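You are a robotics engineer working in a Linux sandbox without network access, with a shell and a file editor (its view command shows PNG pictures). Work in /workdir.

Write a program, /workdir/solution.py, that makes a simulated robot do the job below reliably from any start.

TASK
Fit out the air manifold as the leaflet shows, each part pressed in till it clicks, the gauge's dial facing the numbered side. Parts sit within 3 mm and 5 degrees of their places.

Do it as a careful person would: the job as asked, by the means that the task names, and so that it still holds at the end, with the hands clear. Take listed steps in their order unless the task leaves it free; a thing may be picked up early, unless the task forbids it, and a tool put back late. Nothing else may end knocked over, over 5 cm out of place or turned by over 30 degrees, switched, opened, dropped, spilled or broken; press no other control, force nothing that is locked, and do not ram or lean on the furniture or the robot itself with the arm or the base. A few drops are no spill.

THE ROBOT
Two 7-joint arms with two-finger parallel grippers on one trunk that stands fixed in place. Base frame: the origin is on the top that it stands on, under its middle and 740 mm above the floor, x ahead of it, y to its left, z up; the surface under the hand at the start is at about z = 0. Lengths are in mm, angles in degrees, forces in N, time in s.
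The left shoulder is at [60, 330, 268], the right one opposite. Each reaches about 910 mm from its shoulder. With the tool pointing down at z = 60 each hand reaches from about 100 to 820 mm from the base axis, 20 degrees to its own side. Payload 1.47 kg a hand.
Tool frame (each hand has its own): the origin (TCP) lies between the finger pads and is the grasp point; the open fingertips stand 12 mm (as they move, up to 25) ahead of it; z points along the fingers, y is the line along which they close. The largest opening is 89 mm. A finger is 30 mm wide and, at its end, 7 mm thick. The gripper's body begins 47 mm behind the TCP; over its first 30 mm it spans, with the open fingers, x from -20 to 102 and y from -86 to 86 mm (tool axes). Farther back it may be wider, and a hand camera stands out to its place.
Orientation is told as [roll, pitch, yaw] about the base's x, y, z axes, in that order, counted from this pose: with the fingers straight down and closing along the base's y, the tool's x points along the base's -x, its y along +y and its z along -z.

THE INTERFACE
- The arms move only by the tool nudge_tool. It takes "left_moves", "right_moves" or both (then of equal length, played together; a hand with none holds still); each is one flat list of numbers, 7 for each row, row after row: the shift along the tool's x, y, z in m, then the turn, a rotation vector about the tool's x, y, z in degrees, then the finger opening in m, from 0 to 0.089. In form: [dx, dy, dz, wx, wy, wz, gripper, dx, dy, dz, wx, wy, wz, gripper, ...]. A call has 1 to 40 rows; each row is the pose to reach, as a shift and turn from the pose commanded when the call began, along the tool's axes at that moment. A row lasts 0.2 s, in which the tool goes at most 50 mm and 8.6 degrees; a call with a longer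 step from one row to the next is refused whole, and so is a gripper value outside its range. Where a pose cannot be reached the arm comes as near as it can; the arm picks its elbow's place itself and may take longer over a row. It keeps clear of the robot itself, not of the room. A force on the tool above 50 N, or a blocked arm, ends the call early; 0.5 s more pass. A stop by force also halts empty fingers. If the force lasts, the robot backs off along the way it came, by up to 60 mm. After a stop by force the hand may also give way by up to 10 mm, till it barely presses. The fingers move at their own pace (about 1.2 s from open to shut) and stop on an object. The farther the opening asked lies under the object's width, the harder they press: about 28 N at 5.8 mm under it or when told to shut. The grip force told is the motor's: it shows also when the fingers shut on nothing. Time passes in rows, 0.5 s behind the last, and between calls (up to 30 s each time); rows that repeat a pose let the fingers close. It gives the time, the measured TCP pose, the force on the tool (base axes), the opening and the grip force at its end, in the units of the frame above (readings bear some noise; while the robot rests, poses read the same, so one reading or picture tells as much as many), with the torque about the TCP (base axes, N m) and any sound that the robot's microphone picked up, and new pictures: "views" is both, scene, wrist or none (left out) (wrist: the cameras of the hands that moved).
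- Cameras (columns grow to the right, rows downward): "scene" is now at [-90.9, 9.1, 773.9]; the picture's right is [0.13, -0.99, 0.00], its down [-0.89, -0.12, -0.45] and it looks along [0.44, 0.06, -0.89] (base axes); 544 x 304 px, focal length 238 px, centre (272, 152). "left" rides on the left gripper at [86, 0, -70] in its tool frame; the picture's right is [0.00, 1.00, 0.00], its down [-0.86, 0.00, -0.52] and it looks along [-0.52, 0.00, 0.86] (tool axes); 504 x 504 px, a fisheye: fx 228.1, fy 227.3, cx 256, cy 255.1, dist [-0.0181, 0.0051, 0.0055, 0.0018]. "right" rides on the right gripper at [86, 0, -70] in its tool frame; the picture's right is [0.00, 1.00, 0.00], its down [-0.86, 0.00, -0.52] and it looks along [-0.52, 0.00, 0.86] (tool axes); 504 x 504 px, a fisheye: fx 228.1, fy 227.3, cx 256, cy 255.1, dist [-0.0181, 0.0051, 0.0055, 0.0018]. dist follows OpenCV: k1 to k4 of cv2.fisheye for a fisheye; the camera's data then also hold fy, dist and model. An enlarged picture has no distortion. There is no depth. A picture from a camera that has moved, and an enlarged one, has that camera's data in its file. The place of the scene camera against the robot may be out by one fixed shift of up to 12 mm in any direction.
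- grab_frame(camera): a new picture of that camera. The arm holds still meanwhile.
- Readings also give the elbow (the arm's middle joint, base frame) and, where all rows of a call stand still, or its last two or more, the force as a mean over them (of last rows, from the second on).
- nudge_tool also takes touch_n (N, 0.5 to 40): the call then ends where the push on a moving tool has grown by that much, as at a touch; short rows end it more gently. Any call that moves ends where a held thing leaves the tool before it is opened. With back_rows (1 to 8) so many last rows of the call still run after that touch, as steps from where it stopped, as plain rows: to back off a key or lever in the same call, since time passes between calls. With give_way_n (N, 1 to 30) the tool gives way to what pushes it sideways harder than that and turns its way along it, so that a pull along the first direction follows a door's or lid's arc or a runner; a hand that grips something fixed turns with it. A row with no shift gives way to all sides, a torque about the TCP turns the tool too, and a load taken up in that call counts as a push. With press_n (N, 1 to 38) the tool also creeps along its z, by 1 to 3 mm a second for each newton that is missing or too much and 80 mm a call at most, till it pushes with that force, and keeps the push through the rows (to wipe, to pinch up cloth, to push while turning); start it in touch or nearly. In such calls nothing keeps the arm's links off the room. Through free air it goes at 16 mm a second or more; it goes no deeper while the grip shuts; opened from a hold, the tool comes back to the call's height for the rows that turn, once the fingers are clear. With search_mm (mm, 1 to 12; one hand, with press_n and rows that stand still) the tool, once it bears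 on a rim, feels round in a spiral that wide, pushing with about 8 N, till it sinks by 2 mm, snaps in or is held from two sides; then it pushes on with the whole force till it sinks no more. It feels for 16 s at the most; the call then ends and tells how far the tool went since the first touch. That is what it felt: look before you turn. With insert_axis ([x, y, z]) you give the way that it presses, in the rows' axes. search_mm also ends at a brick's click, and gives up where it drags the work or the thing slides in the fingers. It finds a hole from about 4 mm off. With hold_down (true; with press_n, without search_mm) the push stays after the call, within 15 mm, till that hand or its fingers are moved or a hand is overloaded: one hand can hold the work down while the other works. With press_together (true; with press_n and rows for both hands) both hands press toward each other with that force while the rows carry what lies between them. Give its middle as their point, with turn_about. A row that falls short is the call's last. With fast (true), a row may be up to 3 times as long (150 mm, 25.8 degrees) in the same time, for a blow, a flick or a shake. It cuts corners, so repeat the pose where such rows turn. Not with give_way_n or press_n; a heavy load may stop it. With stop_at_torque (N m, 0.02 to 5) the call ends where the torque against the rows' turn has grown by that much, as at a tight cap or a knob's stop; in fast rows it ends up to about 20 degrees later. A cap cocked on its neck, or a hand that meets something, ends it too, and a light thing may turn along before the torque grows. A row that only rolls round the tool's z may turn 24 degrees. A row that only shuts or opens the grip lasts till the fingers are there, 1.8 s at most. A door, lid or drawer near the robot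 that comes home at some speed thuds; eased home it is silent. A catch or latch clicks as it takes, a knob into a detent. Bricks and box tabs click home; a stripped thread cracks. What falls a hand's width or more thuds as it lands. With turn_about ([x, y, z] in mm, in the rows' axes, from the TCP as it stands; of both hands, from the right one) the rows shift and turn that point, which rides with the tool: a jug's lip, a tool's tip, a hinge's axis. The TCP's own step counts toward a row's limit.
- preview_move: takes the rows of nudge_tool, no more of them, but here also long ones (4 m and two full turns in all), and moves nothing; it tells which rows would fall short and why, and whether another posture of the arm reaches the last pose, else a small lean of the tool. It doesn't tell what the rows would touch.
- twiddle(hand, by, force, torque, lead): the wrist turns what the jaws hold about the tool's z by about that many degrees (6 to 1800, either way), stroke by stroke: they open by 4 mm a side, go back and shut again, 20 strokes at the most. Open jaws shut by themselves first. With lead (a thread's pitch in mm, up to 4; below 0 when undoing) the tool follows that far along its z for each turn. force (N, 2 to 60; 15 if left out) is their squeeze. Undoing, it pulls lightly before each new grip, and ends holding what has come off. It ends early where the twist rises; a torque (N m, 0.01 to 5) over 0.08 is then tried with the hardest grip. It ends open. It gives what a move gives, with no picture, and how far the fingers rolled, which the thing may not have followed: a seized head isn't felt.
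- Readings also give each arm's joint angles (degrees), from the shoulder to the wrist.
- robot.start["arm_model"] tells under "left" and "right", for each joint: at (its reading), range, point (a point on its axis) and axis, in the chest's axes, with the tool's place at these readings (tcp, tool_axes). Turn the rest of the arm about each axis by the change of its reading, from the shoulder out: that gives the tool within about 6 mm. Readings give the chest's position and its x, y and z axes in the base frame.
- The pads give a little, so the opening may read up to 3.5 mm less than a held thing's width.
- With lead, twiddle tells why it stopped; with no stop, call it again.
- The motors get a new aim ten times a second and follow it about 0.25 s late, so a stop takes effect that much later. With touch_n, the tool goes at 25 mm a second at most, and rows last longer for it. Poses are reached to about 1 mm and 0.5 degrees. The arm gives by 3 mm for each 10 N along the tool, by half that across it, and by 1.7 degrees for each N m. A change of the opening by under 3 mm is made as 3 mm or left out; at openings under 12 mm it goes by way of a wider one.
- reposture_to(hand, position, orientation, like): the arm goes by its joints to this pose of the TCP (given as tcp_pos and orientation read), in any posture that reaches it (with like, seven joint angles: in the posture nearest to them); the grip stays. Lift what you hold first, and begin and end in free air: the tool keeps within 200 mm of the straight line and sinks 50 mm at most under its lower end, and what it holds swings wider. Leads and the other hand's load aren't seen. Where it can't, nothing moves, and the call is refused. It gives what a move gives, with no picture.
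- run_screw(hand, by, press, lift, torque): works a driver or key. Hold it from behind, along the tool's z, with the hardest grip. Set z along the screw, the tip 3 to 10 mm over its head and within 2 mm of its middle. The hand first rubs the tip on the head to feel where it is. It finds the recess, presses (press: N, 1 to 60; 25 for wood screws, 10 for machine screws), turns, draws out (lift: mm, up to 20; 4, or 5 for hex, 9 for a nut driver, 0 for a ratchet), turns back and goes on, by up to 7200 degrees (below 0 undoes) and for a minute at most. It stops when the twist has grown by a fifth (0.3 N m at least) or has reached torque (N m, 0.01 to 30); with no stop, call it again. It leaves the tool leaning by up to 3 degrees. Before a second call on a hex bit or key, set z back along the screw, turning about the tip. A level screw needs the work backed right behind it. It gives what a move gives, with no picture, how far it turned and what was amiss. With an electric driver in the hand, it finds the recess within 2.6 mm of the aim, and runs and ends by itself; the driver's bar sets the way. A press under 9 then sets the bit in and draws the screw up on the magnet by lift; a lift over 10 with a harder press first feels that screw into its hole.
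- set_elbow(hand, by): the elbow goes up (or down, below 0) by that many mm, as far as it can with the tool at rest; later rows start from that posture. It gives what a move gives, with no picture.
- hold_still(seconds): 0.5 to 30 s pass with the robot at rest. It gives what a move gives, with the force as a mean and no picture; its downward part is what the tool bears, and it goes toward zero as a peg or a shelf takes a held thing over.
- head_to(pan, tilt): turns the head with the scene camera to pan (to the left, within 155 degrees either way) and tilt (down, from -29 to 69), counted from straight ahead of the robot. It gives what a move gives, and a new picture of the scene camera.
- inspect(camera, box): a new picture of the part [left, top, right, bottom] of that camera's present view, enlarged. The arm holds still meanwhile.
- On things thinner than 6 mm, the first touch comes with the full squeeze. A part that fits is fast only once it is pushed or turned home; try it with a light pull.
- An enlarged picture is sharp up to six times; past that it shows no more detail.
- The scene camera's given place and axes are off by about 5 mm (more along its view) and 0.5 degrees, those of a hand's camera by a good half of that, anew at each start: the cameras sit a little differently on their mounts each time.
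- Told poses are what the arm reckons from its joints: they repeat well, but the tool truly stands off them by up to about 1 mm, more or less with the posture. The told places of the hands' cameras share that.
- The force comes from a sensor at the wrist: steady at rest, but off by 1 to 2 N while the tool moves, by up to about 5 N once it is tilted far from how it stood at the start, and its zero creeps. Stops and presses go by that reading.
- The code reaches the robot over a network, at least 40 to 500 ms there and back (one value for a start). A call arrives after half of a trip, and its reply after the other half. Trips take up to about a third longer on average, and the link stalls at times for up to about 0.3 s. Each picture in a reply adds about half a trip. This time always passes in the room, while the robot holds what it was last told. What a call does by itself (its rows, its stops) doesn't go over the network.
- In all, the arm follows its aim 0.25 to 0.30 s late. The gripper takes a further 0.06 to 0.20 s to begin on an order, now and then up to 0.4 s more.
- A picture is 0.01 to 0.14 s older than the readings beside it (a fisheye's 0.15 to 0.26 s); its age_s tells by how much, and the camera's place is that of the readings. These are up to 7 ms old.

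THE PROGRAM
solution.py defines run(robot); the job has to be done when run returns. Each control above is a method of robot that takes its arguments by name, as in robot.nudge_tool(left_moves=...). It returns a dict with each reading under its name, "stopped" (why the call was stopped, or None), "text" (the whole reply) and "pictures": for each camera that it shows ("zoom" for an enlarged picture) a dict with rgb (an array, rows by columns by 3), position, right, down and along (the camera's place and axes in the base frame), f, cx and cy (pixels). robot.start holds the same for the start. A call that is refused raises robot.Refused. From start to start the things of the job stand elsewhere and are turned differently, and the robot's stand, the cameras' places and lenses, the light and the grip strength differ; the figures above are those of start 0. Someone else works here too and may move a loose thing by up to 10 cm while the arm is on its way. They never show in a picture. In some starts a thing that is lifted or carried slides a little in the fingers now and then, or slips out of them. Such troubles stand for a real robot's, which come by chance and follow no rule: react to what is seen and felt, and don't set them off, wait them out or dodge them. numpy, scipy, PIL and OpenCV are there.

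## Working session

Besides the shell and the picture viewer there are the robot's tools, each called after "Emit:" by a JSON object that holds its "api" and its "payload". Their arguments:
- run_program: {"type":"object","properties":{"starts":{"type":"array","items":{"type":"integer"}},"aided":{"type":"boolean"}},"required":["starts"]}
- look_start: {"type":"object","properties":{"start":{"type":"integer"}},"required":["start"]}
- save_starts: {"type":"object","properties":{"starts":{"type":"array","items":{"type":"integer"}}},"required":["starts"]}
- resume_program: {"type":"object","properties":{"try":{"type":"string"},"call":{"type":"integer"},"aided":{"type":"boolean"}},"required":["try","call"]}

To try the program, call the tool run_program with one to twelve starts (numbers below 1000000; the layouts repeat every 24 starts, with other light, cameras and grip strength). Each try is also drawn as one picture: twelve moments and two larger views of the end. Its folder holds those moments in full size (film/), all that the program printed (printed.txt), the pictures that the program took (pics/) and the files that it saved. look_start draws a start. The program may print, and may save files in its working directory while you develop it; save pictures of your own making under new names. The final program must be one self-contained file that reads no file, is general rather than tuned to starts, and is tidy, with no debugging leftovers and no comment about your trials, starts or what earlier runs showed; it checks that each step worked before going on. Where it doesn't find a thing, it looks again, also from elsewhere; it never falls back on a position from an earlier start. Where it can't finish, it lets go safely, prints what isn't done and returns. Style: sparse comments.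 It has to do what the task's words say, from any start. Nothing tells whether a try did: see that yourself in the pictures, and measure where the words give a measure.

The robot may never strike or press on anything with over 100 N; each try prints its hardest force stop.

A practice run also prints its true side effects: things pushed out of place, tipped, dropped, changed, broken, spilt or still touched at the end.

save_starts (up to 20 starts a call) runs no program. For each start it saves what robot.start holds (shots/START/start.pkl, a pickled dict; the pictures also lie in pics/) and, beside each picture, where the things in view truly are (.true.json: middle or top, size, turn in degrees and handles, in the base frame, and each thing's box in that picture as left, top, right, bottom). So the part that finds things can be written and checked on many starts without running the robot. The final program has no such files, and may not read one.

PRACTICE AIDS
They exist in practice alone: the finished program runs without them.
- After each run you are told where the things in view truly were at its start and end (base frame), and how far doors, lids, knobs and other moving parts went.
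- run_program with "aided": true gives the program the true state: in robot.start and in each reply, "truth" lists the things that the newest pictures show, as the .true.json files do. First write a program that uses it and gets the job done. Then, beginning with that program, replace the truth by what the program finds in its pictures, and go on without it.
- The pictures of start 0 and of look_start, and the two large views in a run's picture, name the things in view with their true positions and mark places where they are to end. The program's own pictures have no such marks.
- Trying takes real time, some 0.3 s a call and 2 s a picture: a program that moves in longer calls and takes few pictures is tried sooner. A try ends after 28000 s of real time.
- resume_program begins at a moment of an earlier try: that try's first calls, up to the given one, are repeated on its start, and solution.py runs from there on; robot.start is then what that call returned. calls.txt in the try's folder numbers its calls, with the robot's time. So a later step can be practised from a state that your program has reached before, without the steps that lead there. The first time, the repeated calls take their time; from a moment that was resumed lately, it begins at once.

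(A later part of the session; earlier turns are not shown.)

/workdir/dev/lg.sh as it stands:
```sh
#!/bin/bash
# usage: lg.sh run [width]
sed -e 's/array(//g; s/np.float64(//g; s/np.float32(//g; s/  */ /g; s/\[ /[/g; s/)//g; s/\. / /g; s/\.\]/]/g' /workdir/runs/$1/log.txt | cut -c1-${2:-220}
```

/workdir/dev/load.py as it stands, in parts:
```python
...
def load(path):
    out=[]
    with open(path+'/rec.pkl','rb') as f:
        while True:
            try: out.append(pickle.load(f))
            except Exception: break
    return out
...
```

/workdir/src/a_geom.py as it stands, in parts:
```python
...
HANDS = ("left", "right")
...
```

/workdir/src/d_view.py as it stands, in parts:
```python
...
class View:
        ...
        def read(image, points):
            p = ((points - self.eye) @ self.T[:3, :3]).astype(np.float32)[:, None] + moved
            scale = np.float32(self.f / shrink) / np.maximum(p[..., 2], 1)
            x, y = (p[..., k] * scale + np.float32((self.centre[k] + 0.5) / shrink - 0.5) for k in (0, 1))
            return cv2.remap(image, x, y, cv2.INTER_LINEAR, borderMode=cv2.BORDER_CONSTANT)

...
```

Emit:
{"api": "run_program", "payload": {"starts": [0,8,1,2], "aided": true}}

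```text
start 0: the program ran to its end; ended at 1089 s after 499 calls; force stops 0; side effects: manifold board left is still touched; picture: runs/023_start0/film.png
truly, at the start (base frame, mm): red manifold block middle [325.0, 78.0, 19.0], turned -90.0 degrees; large brass cartridge middle [62.0, 116.0, 12.0], turned 179.0 degrees; blue release collet middle [103.0, -56.0, 9.0], turned -129.0 degrees; large brass cartridge middle [435.0, 51.0, 12.0], turned 80.0 degrees; blue release collet middle [249.0, -248.0, 9.0], turned 31.0 degrees; small brass cartridge middle [186.0, 288.0, 12.0], turned 177.0 degrees; orange release collet middle [120.0, 207.0, 9.0], turned -18.0 degrees; large brass cartridge middle [538.0, 312.0, 12.0], turned -25.0 degrees; blue release collet middle [393.0, -37.0, 9.0], turned 138.0 degrees; small brass cartridge middle [430.0, 101.0, 12.0], turned -32.0 degrees; orange release collet middle [167.0, 86.0, 9.0], turned 77.0 degrees; push-in hose tail middle [259.0, -49.0, 9.0], turned -134.0 degrees; push-in hose tail middle [443.0, -18.0, 9.0], turned -12.0 degrees; yellow blanking stopper middle [409.0, -147.0, 10.0], turned -91.0 degrees; sintered bronze silencer middle [230.0, 360.0, 8.0], turned -82.0 degrees; black pressure gauge middle [382.0, -221.0, 10.0], turned -51.0 degrees
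truly, at the end (base frame, mm): red manifold block middle [325.0, 78.0, 19.0], turned -90.0 degrees; blue release collet middle [103.0, -56.0, 9.0], turned -129.0 degrees; large brass cartridge middle [325.0, 155.0, 36.0], turned 172.0 degrees; blue release collet middle [249.0, -248.0, 9.0], turned 31.0 degrees; small brass cartridge middle [186.0, 289.0, 12.0], turned 177.0 degrees; orange release collet middle [120.0, 207.0, 9.0], turned -18.0 degrees; large brass cartridge middle [325.0, 115.0, 36.0], turned -21.0 degrees; blue release collet middle [393.0, -37.0, 9.0], turned 138.0 degrees; small brass cartridge middle [325.0, 75.0, 36.0], turned -98.0 degrees; orange release collet middle [167.0, 86.0, 9.0], turned 77.0 degrees; push-in hose tail middle [259.0, -49.0, 9.0], turned -134.0 degrees; push-in hose tail middle [443.0, -18.0, 9.0], turned -12.0 degrees; yellow blanking stopper middle [409.0, -147.0, 10.0], turned -91.0 degrees; sintered bronze silencer middle [230.0, 360.0, 8.0], turned -82.0 degrees; black pressure gauge middle [382.0, -221.0, 10.0], turned -51.0 degrees; black kit board middle [292.0, 282.0, 8.0], turned -90.0 degrees

start 8: the program ran to its end; ended at 599 s after 317 calls; force stops 0; side effects: manifold collet1 is still touched; picture: runs/023_start8/film.png
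truly, at the start (base frame, mm): red manifold block middle [316.0, 81.0, 19.0], turned -91.0 degrees; large brass cartridge middle [162.0, 8.0, 12.0], turned -18.0 degrees; blue release collet middle [124.0, -69.0, 9.0], turned 161.0 degrees; large brass cartridge middle [86.0, 162.0, 12.0], turned -127.0 degrees; blue release collet middle [152.0, 184.0, 9.0], turned 108.0 degrees; small brass cartridge middle [436.0, 286.0, 12.0], turned 16.0 degrees; orange release collet middle [117.0, 73.0, 9.0], turned 107.0 degrees; large brass cartridge middle [414.0, 27.0, 12.0], turned -153.0 degrees; blue release collet middle [425.0, -48.0, 9.0], turned 115.0 degrees; small brass cartridge middle [155.0, 124.0, 12.0], turned -168.0 degrees; orange release collet middle [435.0, -151.0, 9.0], turned -79.0 degrees; push-in hose tail middle [143.0, -240.0, 9.0], turned 156.0 degrees; push-in hose tail middle [266.0, -218.0, 9.0], turned 79.0 degrees; yellow blanking stopper middle [411.0, 141.0, 10.0], turned -121.0 degrees; sintered bronze silencer middle [148.0, 252.0, 8.0], turned 18.0 degrees; black pressure gauge middle [166.0, -102.0, 10.0], turned 161.0 degrees
truly, at the end (base frame, mm): red manifold block middle [316.0, 81.0, 19.0], turned -91.0 degrees; large brass cartridge middle [317.0, 118.0, 36.0], turned -65.0 degrees; blue release collet middle [124.0, -69.0, 9.0], turned 161.0 degrees; large brass cartridge middle [315.0, 38.0, 36.0], turned 127.0 degrees; blue release collet middle [152.0, 184.0, 82.0], turned 108.0 degrees; small brass cartridge middle [316.0, 78.0, 36.0], turned 30.0 degrees; orange release collet middle [117.0, 73.0, 9.0], turned 107.0 degrees; large brass cartridge middle [317.0, 158.0, 36.0], turned -20.0 degrees; blue release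 collet middle [317.0, 158.0, 47.0], turned 38.0 degrees; small brass cartridge middle [314.0, -2.0, 36.0], turned 146.0 degrees; orange release collet middle [435.0, -151.0, 9.0], turned -79.0 degrees; push-in hose tail middle [143.0, -240.0, 9.0], turned 156.0 degrees; push-in hose tail middle [266.0, -218.0, 9.0], turned 79.0 degrees; yellow blanking stopper middle [411.0, 141.0, 10.0], turned -121.0 degrees; sintered bronze silencer middle [148.0, 252.0, 8.0], turned 18.0 degrees; black pressure gauge middle [166.0, -102.0, 10.0], turned 161.0 degrees

start 1: the program ran to its end; ended at 328 s after 166 calls; force stops 0; side effects: manifold cartridge3 is still touched; picture: runs/023_start1/film.png
truly, at the start (base frame, mm): red manifold block middle [325.0, 178.0, 19.0], turned -90.0 degrees; large brass cartridge middle [477.0, 445.0, 12.0], turned 18.0 degrees; blue release collet middle [164.0, 2.0, 9.0], turned -53.0 degrees; large brass cartridge middle [403.0, 426.0, 12.0], turned -116.0 degrees; blue release collet middle [164.0, 328.0, 9.0], turned -14.0 degrees; small brass cartridge middle [225.0, 471.0, 12.0], turned -132.0 degrees; orange release collet middle [134.0, 148.0, 9.0], turned 142.0 degrees; large brass cartridge middle [113.0, 417.0, 12.0], turned 132.0 degrees; blue release collet middle [134.0, 243.0, 9.0], turned 78.0 degrees; small brass cartridge middle [248.0, 296.0, 12.0], turned 35.0 degrees; orange release collet middle [412.0, 128.0, 9.0], turned -59.0 degrees; push-in hose tail middle [395.0, 77.0, 9.0], turned -134.0 degrees; push-in hose tail middle [404.0, 267.0, 9.0], turned -157.0 degrees; yellow blanking stopper middle [271.0, -121.0, 10.0], turned 153.0 degrees; sintered bronze silencer middle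 [354.0, 347.0, 29.0], turned 160.0 degrees; black pressure gauge middle [423.0, 178.0, 10.0], turned -162.0 degrees
truly, at the end (base frame, mm): red manifold block middle [325.0, 178.0, 19.0], turned -90.0 degrees; large brass cartridge middle [325.0, 255.0, 36.0], turned -72.0 degrees; blue release collet middle [164.0, 2.0, 9.0], turned -53.0 degrees; large brass cartridge middle [399.0, 448.0, 14.0], turned -160.0 degrees; blue release collet middle [164.0, 328.0, 9.0], turned -14.0 degrees; small brass cartridge middle [225.0, 471.0, 12.0], turned -132.0 degrees; orange release collet middle [134.0, 148.0, 9.0], turned 142.0 degrees; large brass cartridge middle [543.0, 337.0, 304.0], turned 90.0 degrees; blue release collet middle [134.0, 243.0, 9.0], turned 78.0 degrees; small brass cartridge middle [248.0, 296.0, 12.0], turned 35.0 degrees; orange release collet middle [412.0, 128.0, 9.0], turned -59.0 degrees; push-in hose tail middle [395.0, 77.0, 9.0], turned -134.0 degrees; push-in hose tail middle [404.0, 267.0, 9.0], turned -157.0 degrees; yellow blanking stopper middle [271.0, -121.0, 10.0], turned 153.0 degrees; sintered bronze silencer middle [354.0, 347.0, 29.0], turned 160.0 degrees; black pressure gauge middle [423.0, 178.0, 10.0], turned -162.0 degrees

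start 2: the program ran to its end; ended at 336 s after 193 calls; force stops 0; side effects: none; picture: runs/023_start2/film.png
truly, at the start (base frame, mm): red manifold block middle [335.0, 145.0, 19.0], turned -88.0 degrees; large brass cartridge middle [149.0, 167.0, 12.0], turned 129.0 degrees; blue release collet middle [163.0, 114.0, 9.0], turned 135.0 degrees; large brass cartridge middle [287.0, 416.0, 12.0], turned -67.0 degrees; blue release collet middle [79.0, 117.0, 9.0], turned -147.0 degrees; small brass cartridge middle [116.0, 262.0, 12.0], turned -77.0 degrees; orange release collet middle [405.0, 238.0, 9.0], turned 165.0 degrees; large brass cartridge middle [460.0, 351.0, 12.0], turned 141.0 degrees; blue release collet middle [417.0, 23.0, 9.0], turned -56.0 degrees; small brass cartridge middle [409.0, 79.0, 12.0], turned 155.0 degrees; orange release collet middle [198.0, -199.0, 9.0], turned 59.0 degrees; push-in hose tail middle [122.0, -55.0, 9.0], turned 24.0 degrees; push-in hose tail middle [143.0, -112.0, 9.0], turned -134.0 degrees; yellow blanking stopper middle [152.0, -192.0, 10.0], turned 70.0 degrees; sintered bronze silencer middle [179.0, 269.0, 8.0], turned 35.0 degrees; black pressure gauge middle [392.0, -59.0, 37.0], turned 42.0 degrees
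truly, at the end (base frame, mm): red manifold block middle [335.0, 145.0, 19.0], turned -89.0 degrees; large brass cartridge middle [333.0, 222.0, 36.0], turned 70.0 degrees; blue release collet middle [163.0, 114.0, 9.0], turned 135.0 degrees; large brass cartridge middle [287.0, 416.0, 12.0], turned -67.0 degrees; blue release collet middle [79.0, 117.0, 9.0], turned -147.0 degrees; small brass cartridge middle [116.0, 262.0, 12.0], turned -77.0 degrees; orange release collet middle [405.0, 238.0, 9.0], turned 165.0 degrees; large brass cartridge middle [334.0, 182.0, 36.0], turned 157.0 degrees; blue release collet middle [417.0, 23.0, 9.0], turned -56.0 degrees; small brass cartridge middle [409.0, 79.0, 12.0], turned 155.0 degrees; push-in hose tail middle [122.0, -55.0, 9.0], turned 24.0 degrees; push-in hose tail middle [143.0, -112.0, 9.0], turned -134.0 degrees; yellow blanking stopper middle [152.0, -192.0, 10.0], turned 70.0 degrees; sintered bronze silencer middle [179.0, 269.0, 8.0], turned 35.0 degrees; black pressure gauge middle [392.0, -59.0, 37.0], turned 42.0 degrees; black kit board middle [225.0, 125.0, 8.0], turned -90.0 degrees
```

```bash
cd /workdir; cat > dev/brief.sh <<'E'
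#!/bin/bash
# usage: brief.sh run [width] -- the log without the routine lines
/workdir/dev/lg.sh $1 400 | grep -v '^calib\|^ bear\|^ down\|^ top\|^ take\|it sank and bears\|^ *$\|^ *[~^]*$' | sed 's/ \(0\.[0-9]*\) \[[0-9 -]*\]$/ \1/; s/large cartridge/LC/g; s/small cartridge/SC/g' | awk '/^ TRUE/{printf "%s",$0;next}{printf "\n%s",$0}' | cut -c1-${2:-150}
E
chmod +x dev/brief.sh; dev/brief.sh 023_start0 | awk '/== LC 4/{f=1} f' | head -90
```

```text
== LC 4 390 436.7 202
examine LC [('large', [63.3, 115.5, 9.4], 0.78, 0.7, 1] TRUE[-1.3 0.5 2.6] 0
grasp right head 1.0 38.1 -2.6
second [63.3 115.6 11 ] [0 0.1 1.5] 0.73 0.2 TRUE[-1.3 0.4 1 ] 0
port 4 [0.5 -1.1 -0.1] 0.04 0.81
in hand LC [0.8 0.2 -0.4] [-0.2 -0 -0 ] 0.8 TRUE[-1 0.3 0.2] 0
 rim -0.0
in hand LC [-0 0 -0] [-0.1 0 -0 ] 0.8
 insert 12.0 of 11.5 [-0.1 0.2 12 ]
HOME LC 4 True 0.6 [-1.6 -3.2]
== SC 5 441 499.5 234
examine SC [('small', [187.2, 288 , 9.1], 0.79, 0.7, 1] TRUE[-1.2 -0 2.9] 0
grasp right move 26.0 33.6 2.4
second [187.1 288.2 10.8] [-0 0.1 1.7] 0.74 0.3 TRUE[-1.1 -0.2 1.2] 0
SHORT 243 nudge_tool ['right hand out of reach, approached as far as the arm can: row 2 (row 2: the arm would meet the robo']
TROUBLE the fingers met something beside the SC
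examine SC [('small', [186.9, 287.9, 9.7], 0.87, 0.72, 1] TRUE[-0.9 0.1 2.3] 0
grasp right move 35.5 33.6 4.3
second [186.9 287.9 9.9] [0.1 0 0.2] 0.75 0.3 TRUE[-0.9 0.1 2.1] 0
TROUBLE the fingers met something beside the SC
examine SC [('small', [187.2, 288 , 10 ], 0.79, 0.7, 0] TRUE[-1.2 0 2 ] 0
grasp right move 31.0 33.6 2.1
second [187 287.9 8.8] [-0.1 -0.1 -1.2] 0.65 0.5 TRUE[-1 0.1 3.2] 0
TROUBLE the fingers met something beside the SC
examine SC [('small', [187 , 287.9, 9.7], 0.8, 0.7, 1] TRUE[-1 0.1 2.3] 0
grasp right move 29.0 28.6 2.1
second [186.9 288 10.2] [-0 0.2 0.6] 0.65 0.4 TRUE[-0.9 -0 1.8] 0
TROUBLE the fingers met something beside the SC
examine SC [('small', [187.3, 288 , 9.6], 0.78, 0.7, 1] TRUE[-1.3 0 2.4] 0
grasp right move 32.5 28.6 2.6
second [187.7 288.3 11.5] [0.4 0.3 1.9] 0.58 0.9 TRUE[-1.7 -0.3 0.5] 0
TROUBLE the fingers met something beside the SC
examine SC [('small', [187.3, 288.4, 9.5], 0.79, 0.7, 0] TRUE[-1.3 -0.4 2.5] 0
grasp right move 31.1 28.6 2.7
second [187.4 288.7 10.3] [0.2 0.3 0.9] 0.65 0.7 TRUE[-1.4 -0.7 1.7] 0
TROUBLE the fingers met something beside the SC
examine SC [('small', [187.4, 288.2, 10.7], 0.85, 0.67, 0] TRUE[-1.4 0.8 1.3] 0
grasp right move 41.5 28.6 3.1
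second [187.4 288.2 7.2] [0 -0 -3.5] 0.72 0.4 TRUE[-1.4 0.8 4.8] 0
TROUBLE the fingers met something beside the SC
examine SC [('small', [187.3, 288.6, 10.3], 0.85, 0.68, 1] TRUE[-1.3 0.4 1.7] 0
grasp right move 37.0 28.6 4.9
second [187.1 289 10.1] [-0.2 0.3 -0.1] 0.58 0.4 TRUE[-1.1 0 1.9] 0
TROUBLE the fingers met something beside the SC
examine SC [('small', [187.6, 288.7, 9.9], 0.78, 0.68, 0] TRUE[-1.6 0.3 2.1] 0
REFUSED 329 reposture_to it found no way there; nothing moved
 go: reposture_to was refused: it found no way there; nothing moved
grasp right move 49.8 28.6 4.1
second [187.8 288.6 11.5] [0.3 -0.1 1.6] 0.68 0.3 TRUE[-1.8 0.4 0.5] 0
TROUBLE the fingers met something beside the SC
examine SC [('small', [187.7, 288.6, 9.8], 0.79, 0.71, 1] TRUE[-1.7 0.4 2.2] 0
grasp right move 40.3 33.6 4.5
second [187.6 288.5 10.4] [0 -0.1 0.6] 0.75 0.3 TRUE[-1.6 0.5 1.6] 0
TROUBLE the fingers met something beside the SC
examine SC [('small', [187.8, 288.5, 9.9], 0.7, 0.7, 1] TRUE[-1.8 0.5 2.1] 0
REFUSED 352 reposture_to it found no way there; nothing moved
 go: reposture_to was refused: it found no way there; nothing moved
grasp right move 55.6 33.6 4.1
second [187.9 288.7 11.2] [0.1 0.2 1.3] 0.54 0.6 TRUE[-1.9 0.3 0.8] 0
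TROUBLE the fingers met something beside the SC
examine SC [('small', [187.7, 288.6, 10 ], 0.79, 0.71, 1] TRUE[-1.7 0.4 2 ] 0
grasp right move 37.1 33.6 4.2
second [188 288.9 11.2] [0.4 0.3 1.2] 0.65 0.7 TRUE[-2 0.1 0.8] 0
TROUBLE the fingers met something beside the SC
examine SC [('small', [187.4, 288.8, 10.3], 0.88, 0.68, 0] TRUE[-1.4 0.2 1.7] 0
REFUSED 378 reposture_to it found no way there; nothing moved
 go: reposture_to was refused: it found no way there; nothing moved
grasp right move 49.2 28.6 3.3
second [187.6 288.6 11.4] [0.2 -0.3 1.1] 0.67 0.1 TRUE[-1.6 0.4 0.6] 0
TROUBLE the fingers met something beside the SC
examine SC [('small', [187.3, 288.5, 10 ], 0.82, 0.69, 1] TRUE[-1.3 0.5 2 ] 0
REFUSED 391 reposture_to it found no way there; nothing moved
 go: reposture_to was refused: it found no way there; nothing moved
grasp right move 53.6 33.6 2.4
second [187.5 289.2 10.2] [0.3 0.7 0.2] 0.54 1.2 TRUE[-1.5 -0.2 1.8] 0
TROUBLE the fingers met something beside the SC
examine SC [('small', [187.7, 289 , 10.3], 0.79, 0.7, 0] TRUE[-1.7 -0 1.7] 0
REFUSED 406 reposture_to it found no way there; nothing moved
 go: reposture_to was refused: it found no way there; nothing moved
REFUSED 413 reposture_to it found no way there; nothing moved
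 go: reposture_to was refused: it found no way there; nothing moved
SHORT 421 preview_move ["right hand would fall short: row 1 (row 1: the arm would meet the robot's body; short by 18.0 mm and"]
grasp right move 69.3 33.6 3.8
second [187.6 289.2 10.7] [-0 0.1 0.4] 0.68 0.3 TRUE[-1.6 -0.2 1.3] 0
TROUBLE the fingers met something beside the SC
examine SC [('small', [187.6, 288.7, 9.7], 0.79, 0.7, 1] TRUE[-1.6 0.3 2.3] 0
grasp right move 41.1 28.6 4.5
second [187.5 288.7 7.8] [-0 -0.1 -1.9] 0.69 0.3 TRUE[-1.5 0.3 4.2] 0
TROUBLE the fingers met something beside the SC
examine SC [('small', [187.8, 288.8, 9.9], 0.79, 0.68, 1] TRUE[-1.8 0.2 2.1] 0
```

```bash
cd /workdir && dev/brief.sh 023_start8 | tail -32; echo; dev/brief.sh 023_start1 | tail -42;  echo; dev/brief.sh 023_start2 | tail -32
```

```text
SHORT 308 nudge_tool ['right hand out of reach, approached as far as the arm can: row 1 (row 1: the arm would meet the othe']
SHORT 309 nudge_tool ['right hand out of reach, approached as far as the arm can: row 1 (row 1: the arm would meet the othe']
TROUBLE the right hand was held up
SHORT 310 nudge_tool ['right hand out of reach, approached as far as the arm can: row 1 (row 1: the arm would meet the othe']
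SHORT 311 nudge_tool ['right hand out of reach, approached as far as the arm can: row 1 (row 1: the arm would meet the othe']
TROUBLE the right hand was held up
SHORT 312 nudge_tool ['right hand out of reach, approached as far as the arm can: row 1 (row 1: the arm would meet the othe']
SHORT 313 nudge_tool ['right hand out of reach, approached as far as the arm can: row 1 (row 1: the arm would meet the othe']
TROUBLE the right hand was held up
SHORT 314 nudge_tool ['right hand out of reach, approached as far as the arm can: row 1 (row 1: the arm would meet the othe']
SHORT 315 nudge_tool ['right hand out of reach, approached as far as the arm can: row 1 (row 1: the arm would meet the othe']
TROUBLE the right hand was held up
SHORT 316 nudge_tool ['right hand out of reach, approached as far as the arm can: row 1 (row 1: the arm would meet the othe']
SHORT 317 nudge_tool ['right hand out of reach, approached as far as the arm can: row 1 (row 1: the arm would meet the othe']
TROUBLE the right hand was held up
Traceback (most recent call last:
 File "solution.py", line 1978, in run
 log('==',kind.name,n,round(time.time(-t,rec.last['time'],rec.n; job.fit(kind,n
 File "solution.py", line 1901, in fit
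 raise trouble or Trouble(f"no hold on the {kind.name} would do"
 File "solution.py", line 1893, in fit
 self.recover(trouble, kind
 File "solution.py", line 1904, in recover
 self.back_off(
 File "solution.py", line 1886, in back_off
 hand.withdraw(
 File "solution.py", line 1291, in withdraw
 self.slide(T
 File "solution.py", line 1284, in slide
 raise Trouble(f"the {self.name} hand was held up"
<run_path>.Trouble: the right hand was held up
end 534 598.6 317

TROUBLE there is no bare spot for the LC
in hand LC [-0 0.1 0.1] [0 0 -0] 0.78 TRUE[-0.9 1.7 -0.2] 74
TROUBLE there is no bare spot for the LC
in hand LC [0 -0 -0] [0 0 -0] 0.79 TRUE[-0.9 1.7 -0.3] 74
TROUBLE there is no bare spot for the LC
in hand LC [-0.1 -0.1 0 ] [-0 -0 0] 0.78 TRUE[-1 1.6 -0.2] 74
TROUBLE there is no bare spot for the LC
in hand LC [-0 0.1 0 ] [-0 -0 0] 0.78 TRUE[-1 1.7 -0.2] 74
TROUBLE there is no bare spot for the LC
in hand LC [0 -0 -0] [-0 -0 0] 0.79 TRUE[-1 1.7 -0.2] 74
TROUBLE there is no bare spot for the LC
in hand LC [0 -0 -0] [0 -0 -0] 0.79 TRUE[-1 1.7 -0.2] 74
TROUBLE there is no bare spot for the LC
in hand LC [-0 -0.1 0 ] [-0 0 0] 0.79 TRUE[-1 1.6 -0.2] 74
TROUBLE there is no bare spot for the LC
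in hand LC [0 0.1 0 ] [0 0 -0] 0.79 TRUE[-1 1.7 -0.2] 74
TROUBLE there is no bare spot for the LC
in hand LC [0 0 -0] [-0 0 -0] 0.79 TRUE[-1 1.7 -0.2] 74
TROUBLE there is no bare spot for the LC
in hand LC [-0 -0.1 0 ] [-0 -0 0] 0.79 TRUE[-1 1.6 -0.2] 74
TROUBLE there is no bare spot for the LC
in hand LC [0 0.1 0 ] [0.1 -0 -0 ] 0.78 TRUE[-1 1.7 -0.2] 74
TROUBLE there is no bare spot for the LC
in hand LC [-0 -0.1 -0 ] [-0 0 0] 0.79 TRUE[-1 1.6 -0.2] 74
TROUBLE there is no bare spot for the LC
in hand LC [0 0.1 -0 ] [0 -0 -0] 0.79 TRUE[-1 1.7 -0.2] 74
TROUBLE there is no bare spot for the LC
in hand LC [0 -0.1 -0 ] [-0 0 0] 0.79 TRUE[-1 1.6 -0.3] 74
TROUBLE there is no bare spot for the LC
Traceback (most recent call last:
 File "solution.py", line 1978, in run
 log('==',kind.name,n,round(time.time(-t,rec.last['time'],rec.n; job.fit(kind,n
 File "solution.py", line 1901, in fit
 raise trouble or Trouble(f"no hold on the {kind.name} would do"
 File "solution.py", line 1897, in fit
 self.advance(kind, number
 File "solution.py", line 1875, in advance
 self.put_down(hand, number
 File "solution.py", line 1760, in put_down
 raise Trouble(f"there is no bare spot for the {kind.name}"
<run_path>.Trouble: there is no bare spot for the LC
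end 374 285.2 166

TROUBLE the right hand cannot get there
REFUSED 182 reposture_to it found no way there; nothing moved
 go: reposture_to was refused: it found no way there; nothing moved
examine SC [('small', [115.6, 262 , 9.4], 0.87, 0.7, 1] TRUE[0.4 -0 2.6] 0
TROUBLE the right hand cannot get there
REFUSED 185 reposture_to it found no way there; nothing moved
 go: reposture_to was refused: it found no way there; nothing moved
examine SC [('small', [115.6, 262 , 9.4], 0.86, 0.7, 1] TRUE[0.4 -0 2.6] 0
TROUBLE the right hand cannot get there
REFUSED 188 reposture_to it found no way there; nothing moved
 go: reposture_to was refused: it found no way there; nothing moved
examine SC [('small', [115.7, 262 , 9.4], 0.87, 0.7, 1] TRUE[0.3 -0 2.6] 0
TROUBLE the right hand cannot get there
REFUSED 191 reposture_to it found no way there; nothing moved
 go: reposture_to was refused: it found no way there; nothing moved
examine SC [('small', [115.6, 262 , 9.4], 0.86, 0.7, 1] TRUE[0.4 -0 2.6] 0
TROUBLE the right hand cannot get there
Traceback (most recent call last:
 File "solution.py", line 1978, in run
 log('==',kind.name,n,round(time.time(-t,rec.last['time'],rec.n; job.fit(kind,n
 File "solution.py", line 1901, in fit
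 raise trouble or Trouble(f"no hold on the {kind.name} would do"
 File "solution.py", line 1897, in fit
 self.advance(kind, number
 File "solution.py", line 1873, in advance
 self.pick(self.candidate(kind, number
 File "solution.py", line 1604, in pick
 index = hand.go(ways, [g.cost for g in grasps]
 File "solution.py", line 1254, in go
 raise Trouble(f"the {self.name} hand cannot get there"
<run_path>.Trouble: the right hand cannot get there
end 384 336.4 193
```

```bash
cd /workdir && python3 - <<'E'
exec(open('/workdir/dev/lib.py').read())
np.set_printoptions(precision=0)
for run,idx in (('023_start8',(275,279,282)),('023_start0',(236,243)),('023_start2',(180,))):
    rec=load('runs/'+run)
    for i in idx:
        while isinstance(rec[i][2],str) or 'left_tcp_pos' not in rec[i][2]: i-=1
        r=rec[i][2]; print(run,i,*[np.array(r[h+k]) for h in HANDS for k in ('_tcp_pos','_joint angles','_elbow')])
E
dev/brief.sh 023_start8 | grep -n -m3 -B8 SHORT | cut -c1-200; dev/brief.sh 023_start2 200 | awk '/== SC 3/{f=1} f' | head -12;  dev/brief.sh 023_start1 200 | awk '/== LC 2/{f=1} f' | head -24; ls runs/023_start8/film
```

```text
023_start8 275 [201. 529. 400.] [-32. -44. -12. 124.  -8.  99. -88.] [-87. 249. 514.] [156. 180.  55.] [122.  33. -46. 115.  33.  46. 117.] [ -10. -150.  494.]
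023_start8 279 [201. 529. 400.] [-32. -44. -12. 124.  -8. 100. -88.] [-87. 249. 514.] [155. 180. 107.] [127.  27. -52. 114.  28.  52. 120.] [  -5. -174.  513.]
023_start8 282 [201. 529. 400.] [-32. -44. -12. 124.  -8. 100. -88.] [-87. 249. 514.] [155. 180. 107.] [127.  27. -52. 114.  28.  52. 120.] [  -5. -174.  513.]
023_start0 235 [200. 530. 400.] [-30. -44. -13. 124.  -9. 100. 138.] [-92. 256. 513.] [244. 256. 146.] [ 33.  39.  45.  91. -14.  57. -72.] [ 218. -183.  473.]
023_start0 243 [200. 530. 400.] [-30. -44. -13. 124.  -9. 100. 138.] [-92. 256. 513.] [190. 294.  54.] [ 51.  75.  66.  50. -54.  94.  36.] [203. -75. 322.]
023_start2 180 [261. 530. 400.] [-25. -36. -12. 120.  -7.  96. -81.] [-65. 283. 534.] [192. 181. 110.] [ 51.  17.  15. 123.  52.  41. -95.] [ 134. -217.  533.]
1-
2-posture off 6 [-10.5 -0.3 10.9 0.1 -0.7 -0.1 0.5] [88 2.9 -30.4 112.4 1.6 65.2 57 ]
3:SHORT 23 preview_move ['left hand would fall short: row 6, 7, 8, 9, 10 (row 6: joint 1, 2, 7 at its end (1 is at the shoulde']
--
67- rim 0.7
68-in hand blue collet [-0.1 0 0.1] [-0 -0.1 0 ] 0.82
69- insert 7.0 of 6.5 [0.7 0 7 ]
70-HOME blue collet 1 True 0.4 [-1.7 -2.2]
71-== blue collet 2 477 525.9 266
72-examine blue collet [('blue ', [153.5, 183.4, 10.1], 0.87, 0.85, 2] TRUE[-1.5 0.6 -1.1] 0
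73-grasp right head 8.5 33.5 -0.0
74-second [153.2 183.5 8 ] [-0.2 -0 -2.1] 0.72 0.8 TRUE[-1.2 0.5 1 ] 0
75:SHORT 278 nudge_tool ['right hand out of reach, approached as far as the arm can: row 4 (row 4: the arm would meet the othe']
76:SHORT 279 nudge_tool ['right hand out of reach, approached as far as the arm can: row 1 (row 1: the arm would meet the othe']
== SC 3 242 241.4 134
examine SC [('small', [115.1, 261.7, 9.1], 0.9, 0.72, 1] TRUE[0.9 0.3 2.9] 0
TROUBLE the right hand cannot get there
examine SC [('small', [115.3, 261.8, 9.2], 0.88, 0.73, 1] TRUE[0.7 0.2 2.8] 0
TROUBLE the right hand cannot get there
examine SC [('small', [115.7, 261.7, 9.2], 0.85, 0.7, 1] TRUE[0.3 0.3 2.8] 0
TROUBLE the right hand cannot get there
REFUSED 143 reposture_to it found no way there; nothing moved
 go: reposture_to was refused: it found no way there; nothing moved
examine SC [('small', [116 , 262 , 9.2], 0.86, 0.72, 1] TRUE[0 -0 2.8] 0
TROUBLE the right hand cannot get there
REFUSED 146 reposture_to it found no way there; nothing moved
== LC 2 227 226.3 117
examine LC [('large', [404.3, 425.3, 9.5], 0.86, 0.75, 1] TRUE[-1.3 0.7 2.5] 0
grasp left head 8.5 38.1 5.2
second [404.4 424.9 11 ] [0.1 -0.4 1.5] 0.67 0.2 TRUE[-1.4 1.1 1 ] 0
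STOP 127 nudge_tool stopped in row 5 (left hand: the held thing left the tool; the commanded pose is now the measured one
TROUBLE the LC slipped out of the left hand
survey [('large', 112.0, 416.0, 0.68, ('large', 399.0, 447.0, 0.62, ('large', 234.0, -214.0, 0.38, ('large', 475.0, 625.0, 0.34]
examine LC [('large', [112.9, 417.8, 10.6], 0.96, 0.72, 0] TRUE[0.1 -0.8 1.4] 0
grasp left move 16.5 38.1 20.8
second [113.6 416.8 11 ] [0.7 -0.9 0.5] 0.59 0.3 TRUE[-0.6 0.2 1 ] 0
in hand LC [0.1 0.8 0.2] [-0 -0.2 -0 ] 0.81 TRUE[-1.2 0.8 0.8] 0
REFUSED 144 reposture_to it found no way there; nothing moved
 go: reposture_to was refused: it found no way there; nothing moved
REFUSED 146 reposture_to it found no way there; nothing moved
 go: reposture_to was refused: it found no way there; nothing moved
REFUSED 147 reposture_to it found no way there; nothing moved
 go: reposture_to was refused: it found no way there; nothing moved
REFUSED 148 reposture_to it found no way there; nothing moved
 go: reposture_to was refused: it found no way there; nothing moved
REFUSED 149 reposture_to it found no way there; nothing moved
 go: reposture_to was refused: it found no way there; nothing moved
TROUBLE the left hand cannot get there
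in hand LC [-0.2 -0.2 0 ] [0.1 0.4 -0.3] 0.78 TRUE[-0.9 0.9 0.5] 74
TROUBLE there is no bare spot for the LC
00_0s.png
01_22s.png
02_46s.png
03_79s.png
04_118s.png
05_158s.png
06_198s.png
07_246s.png
08_310s.png
09_409s.png
10_511s.png
11_599s.png
```

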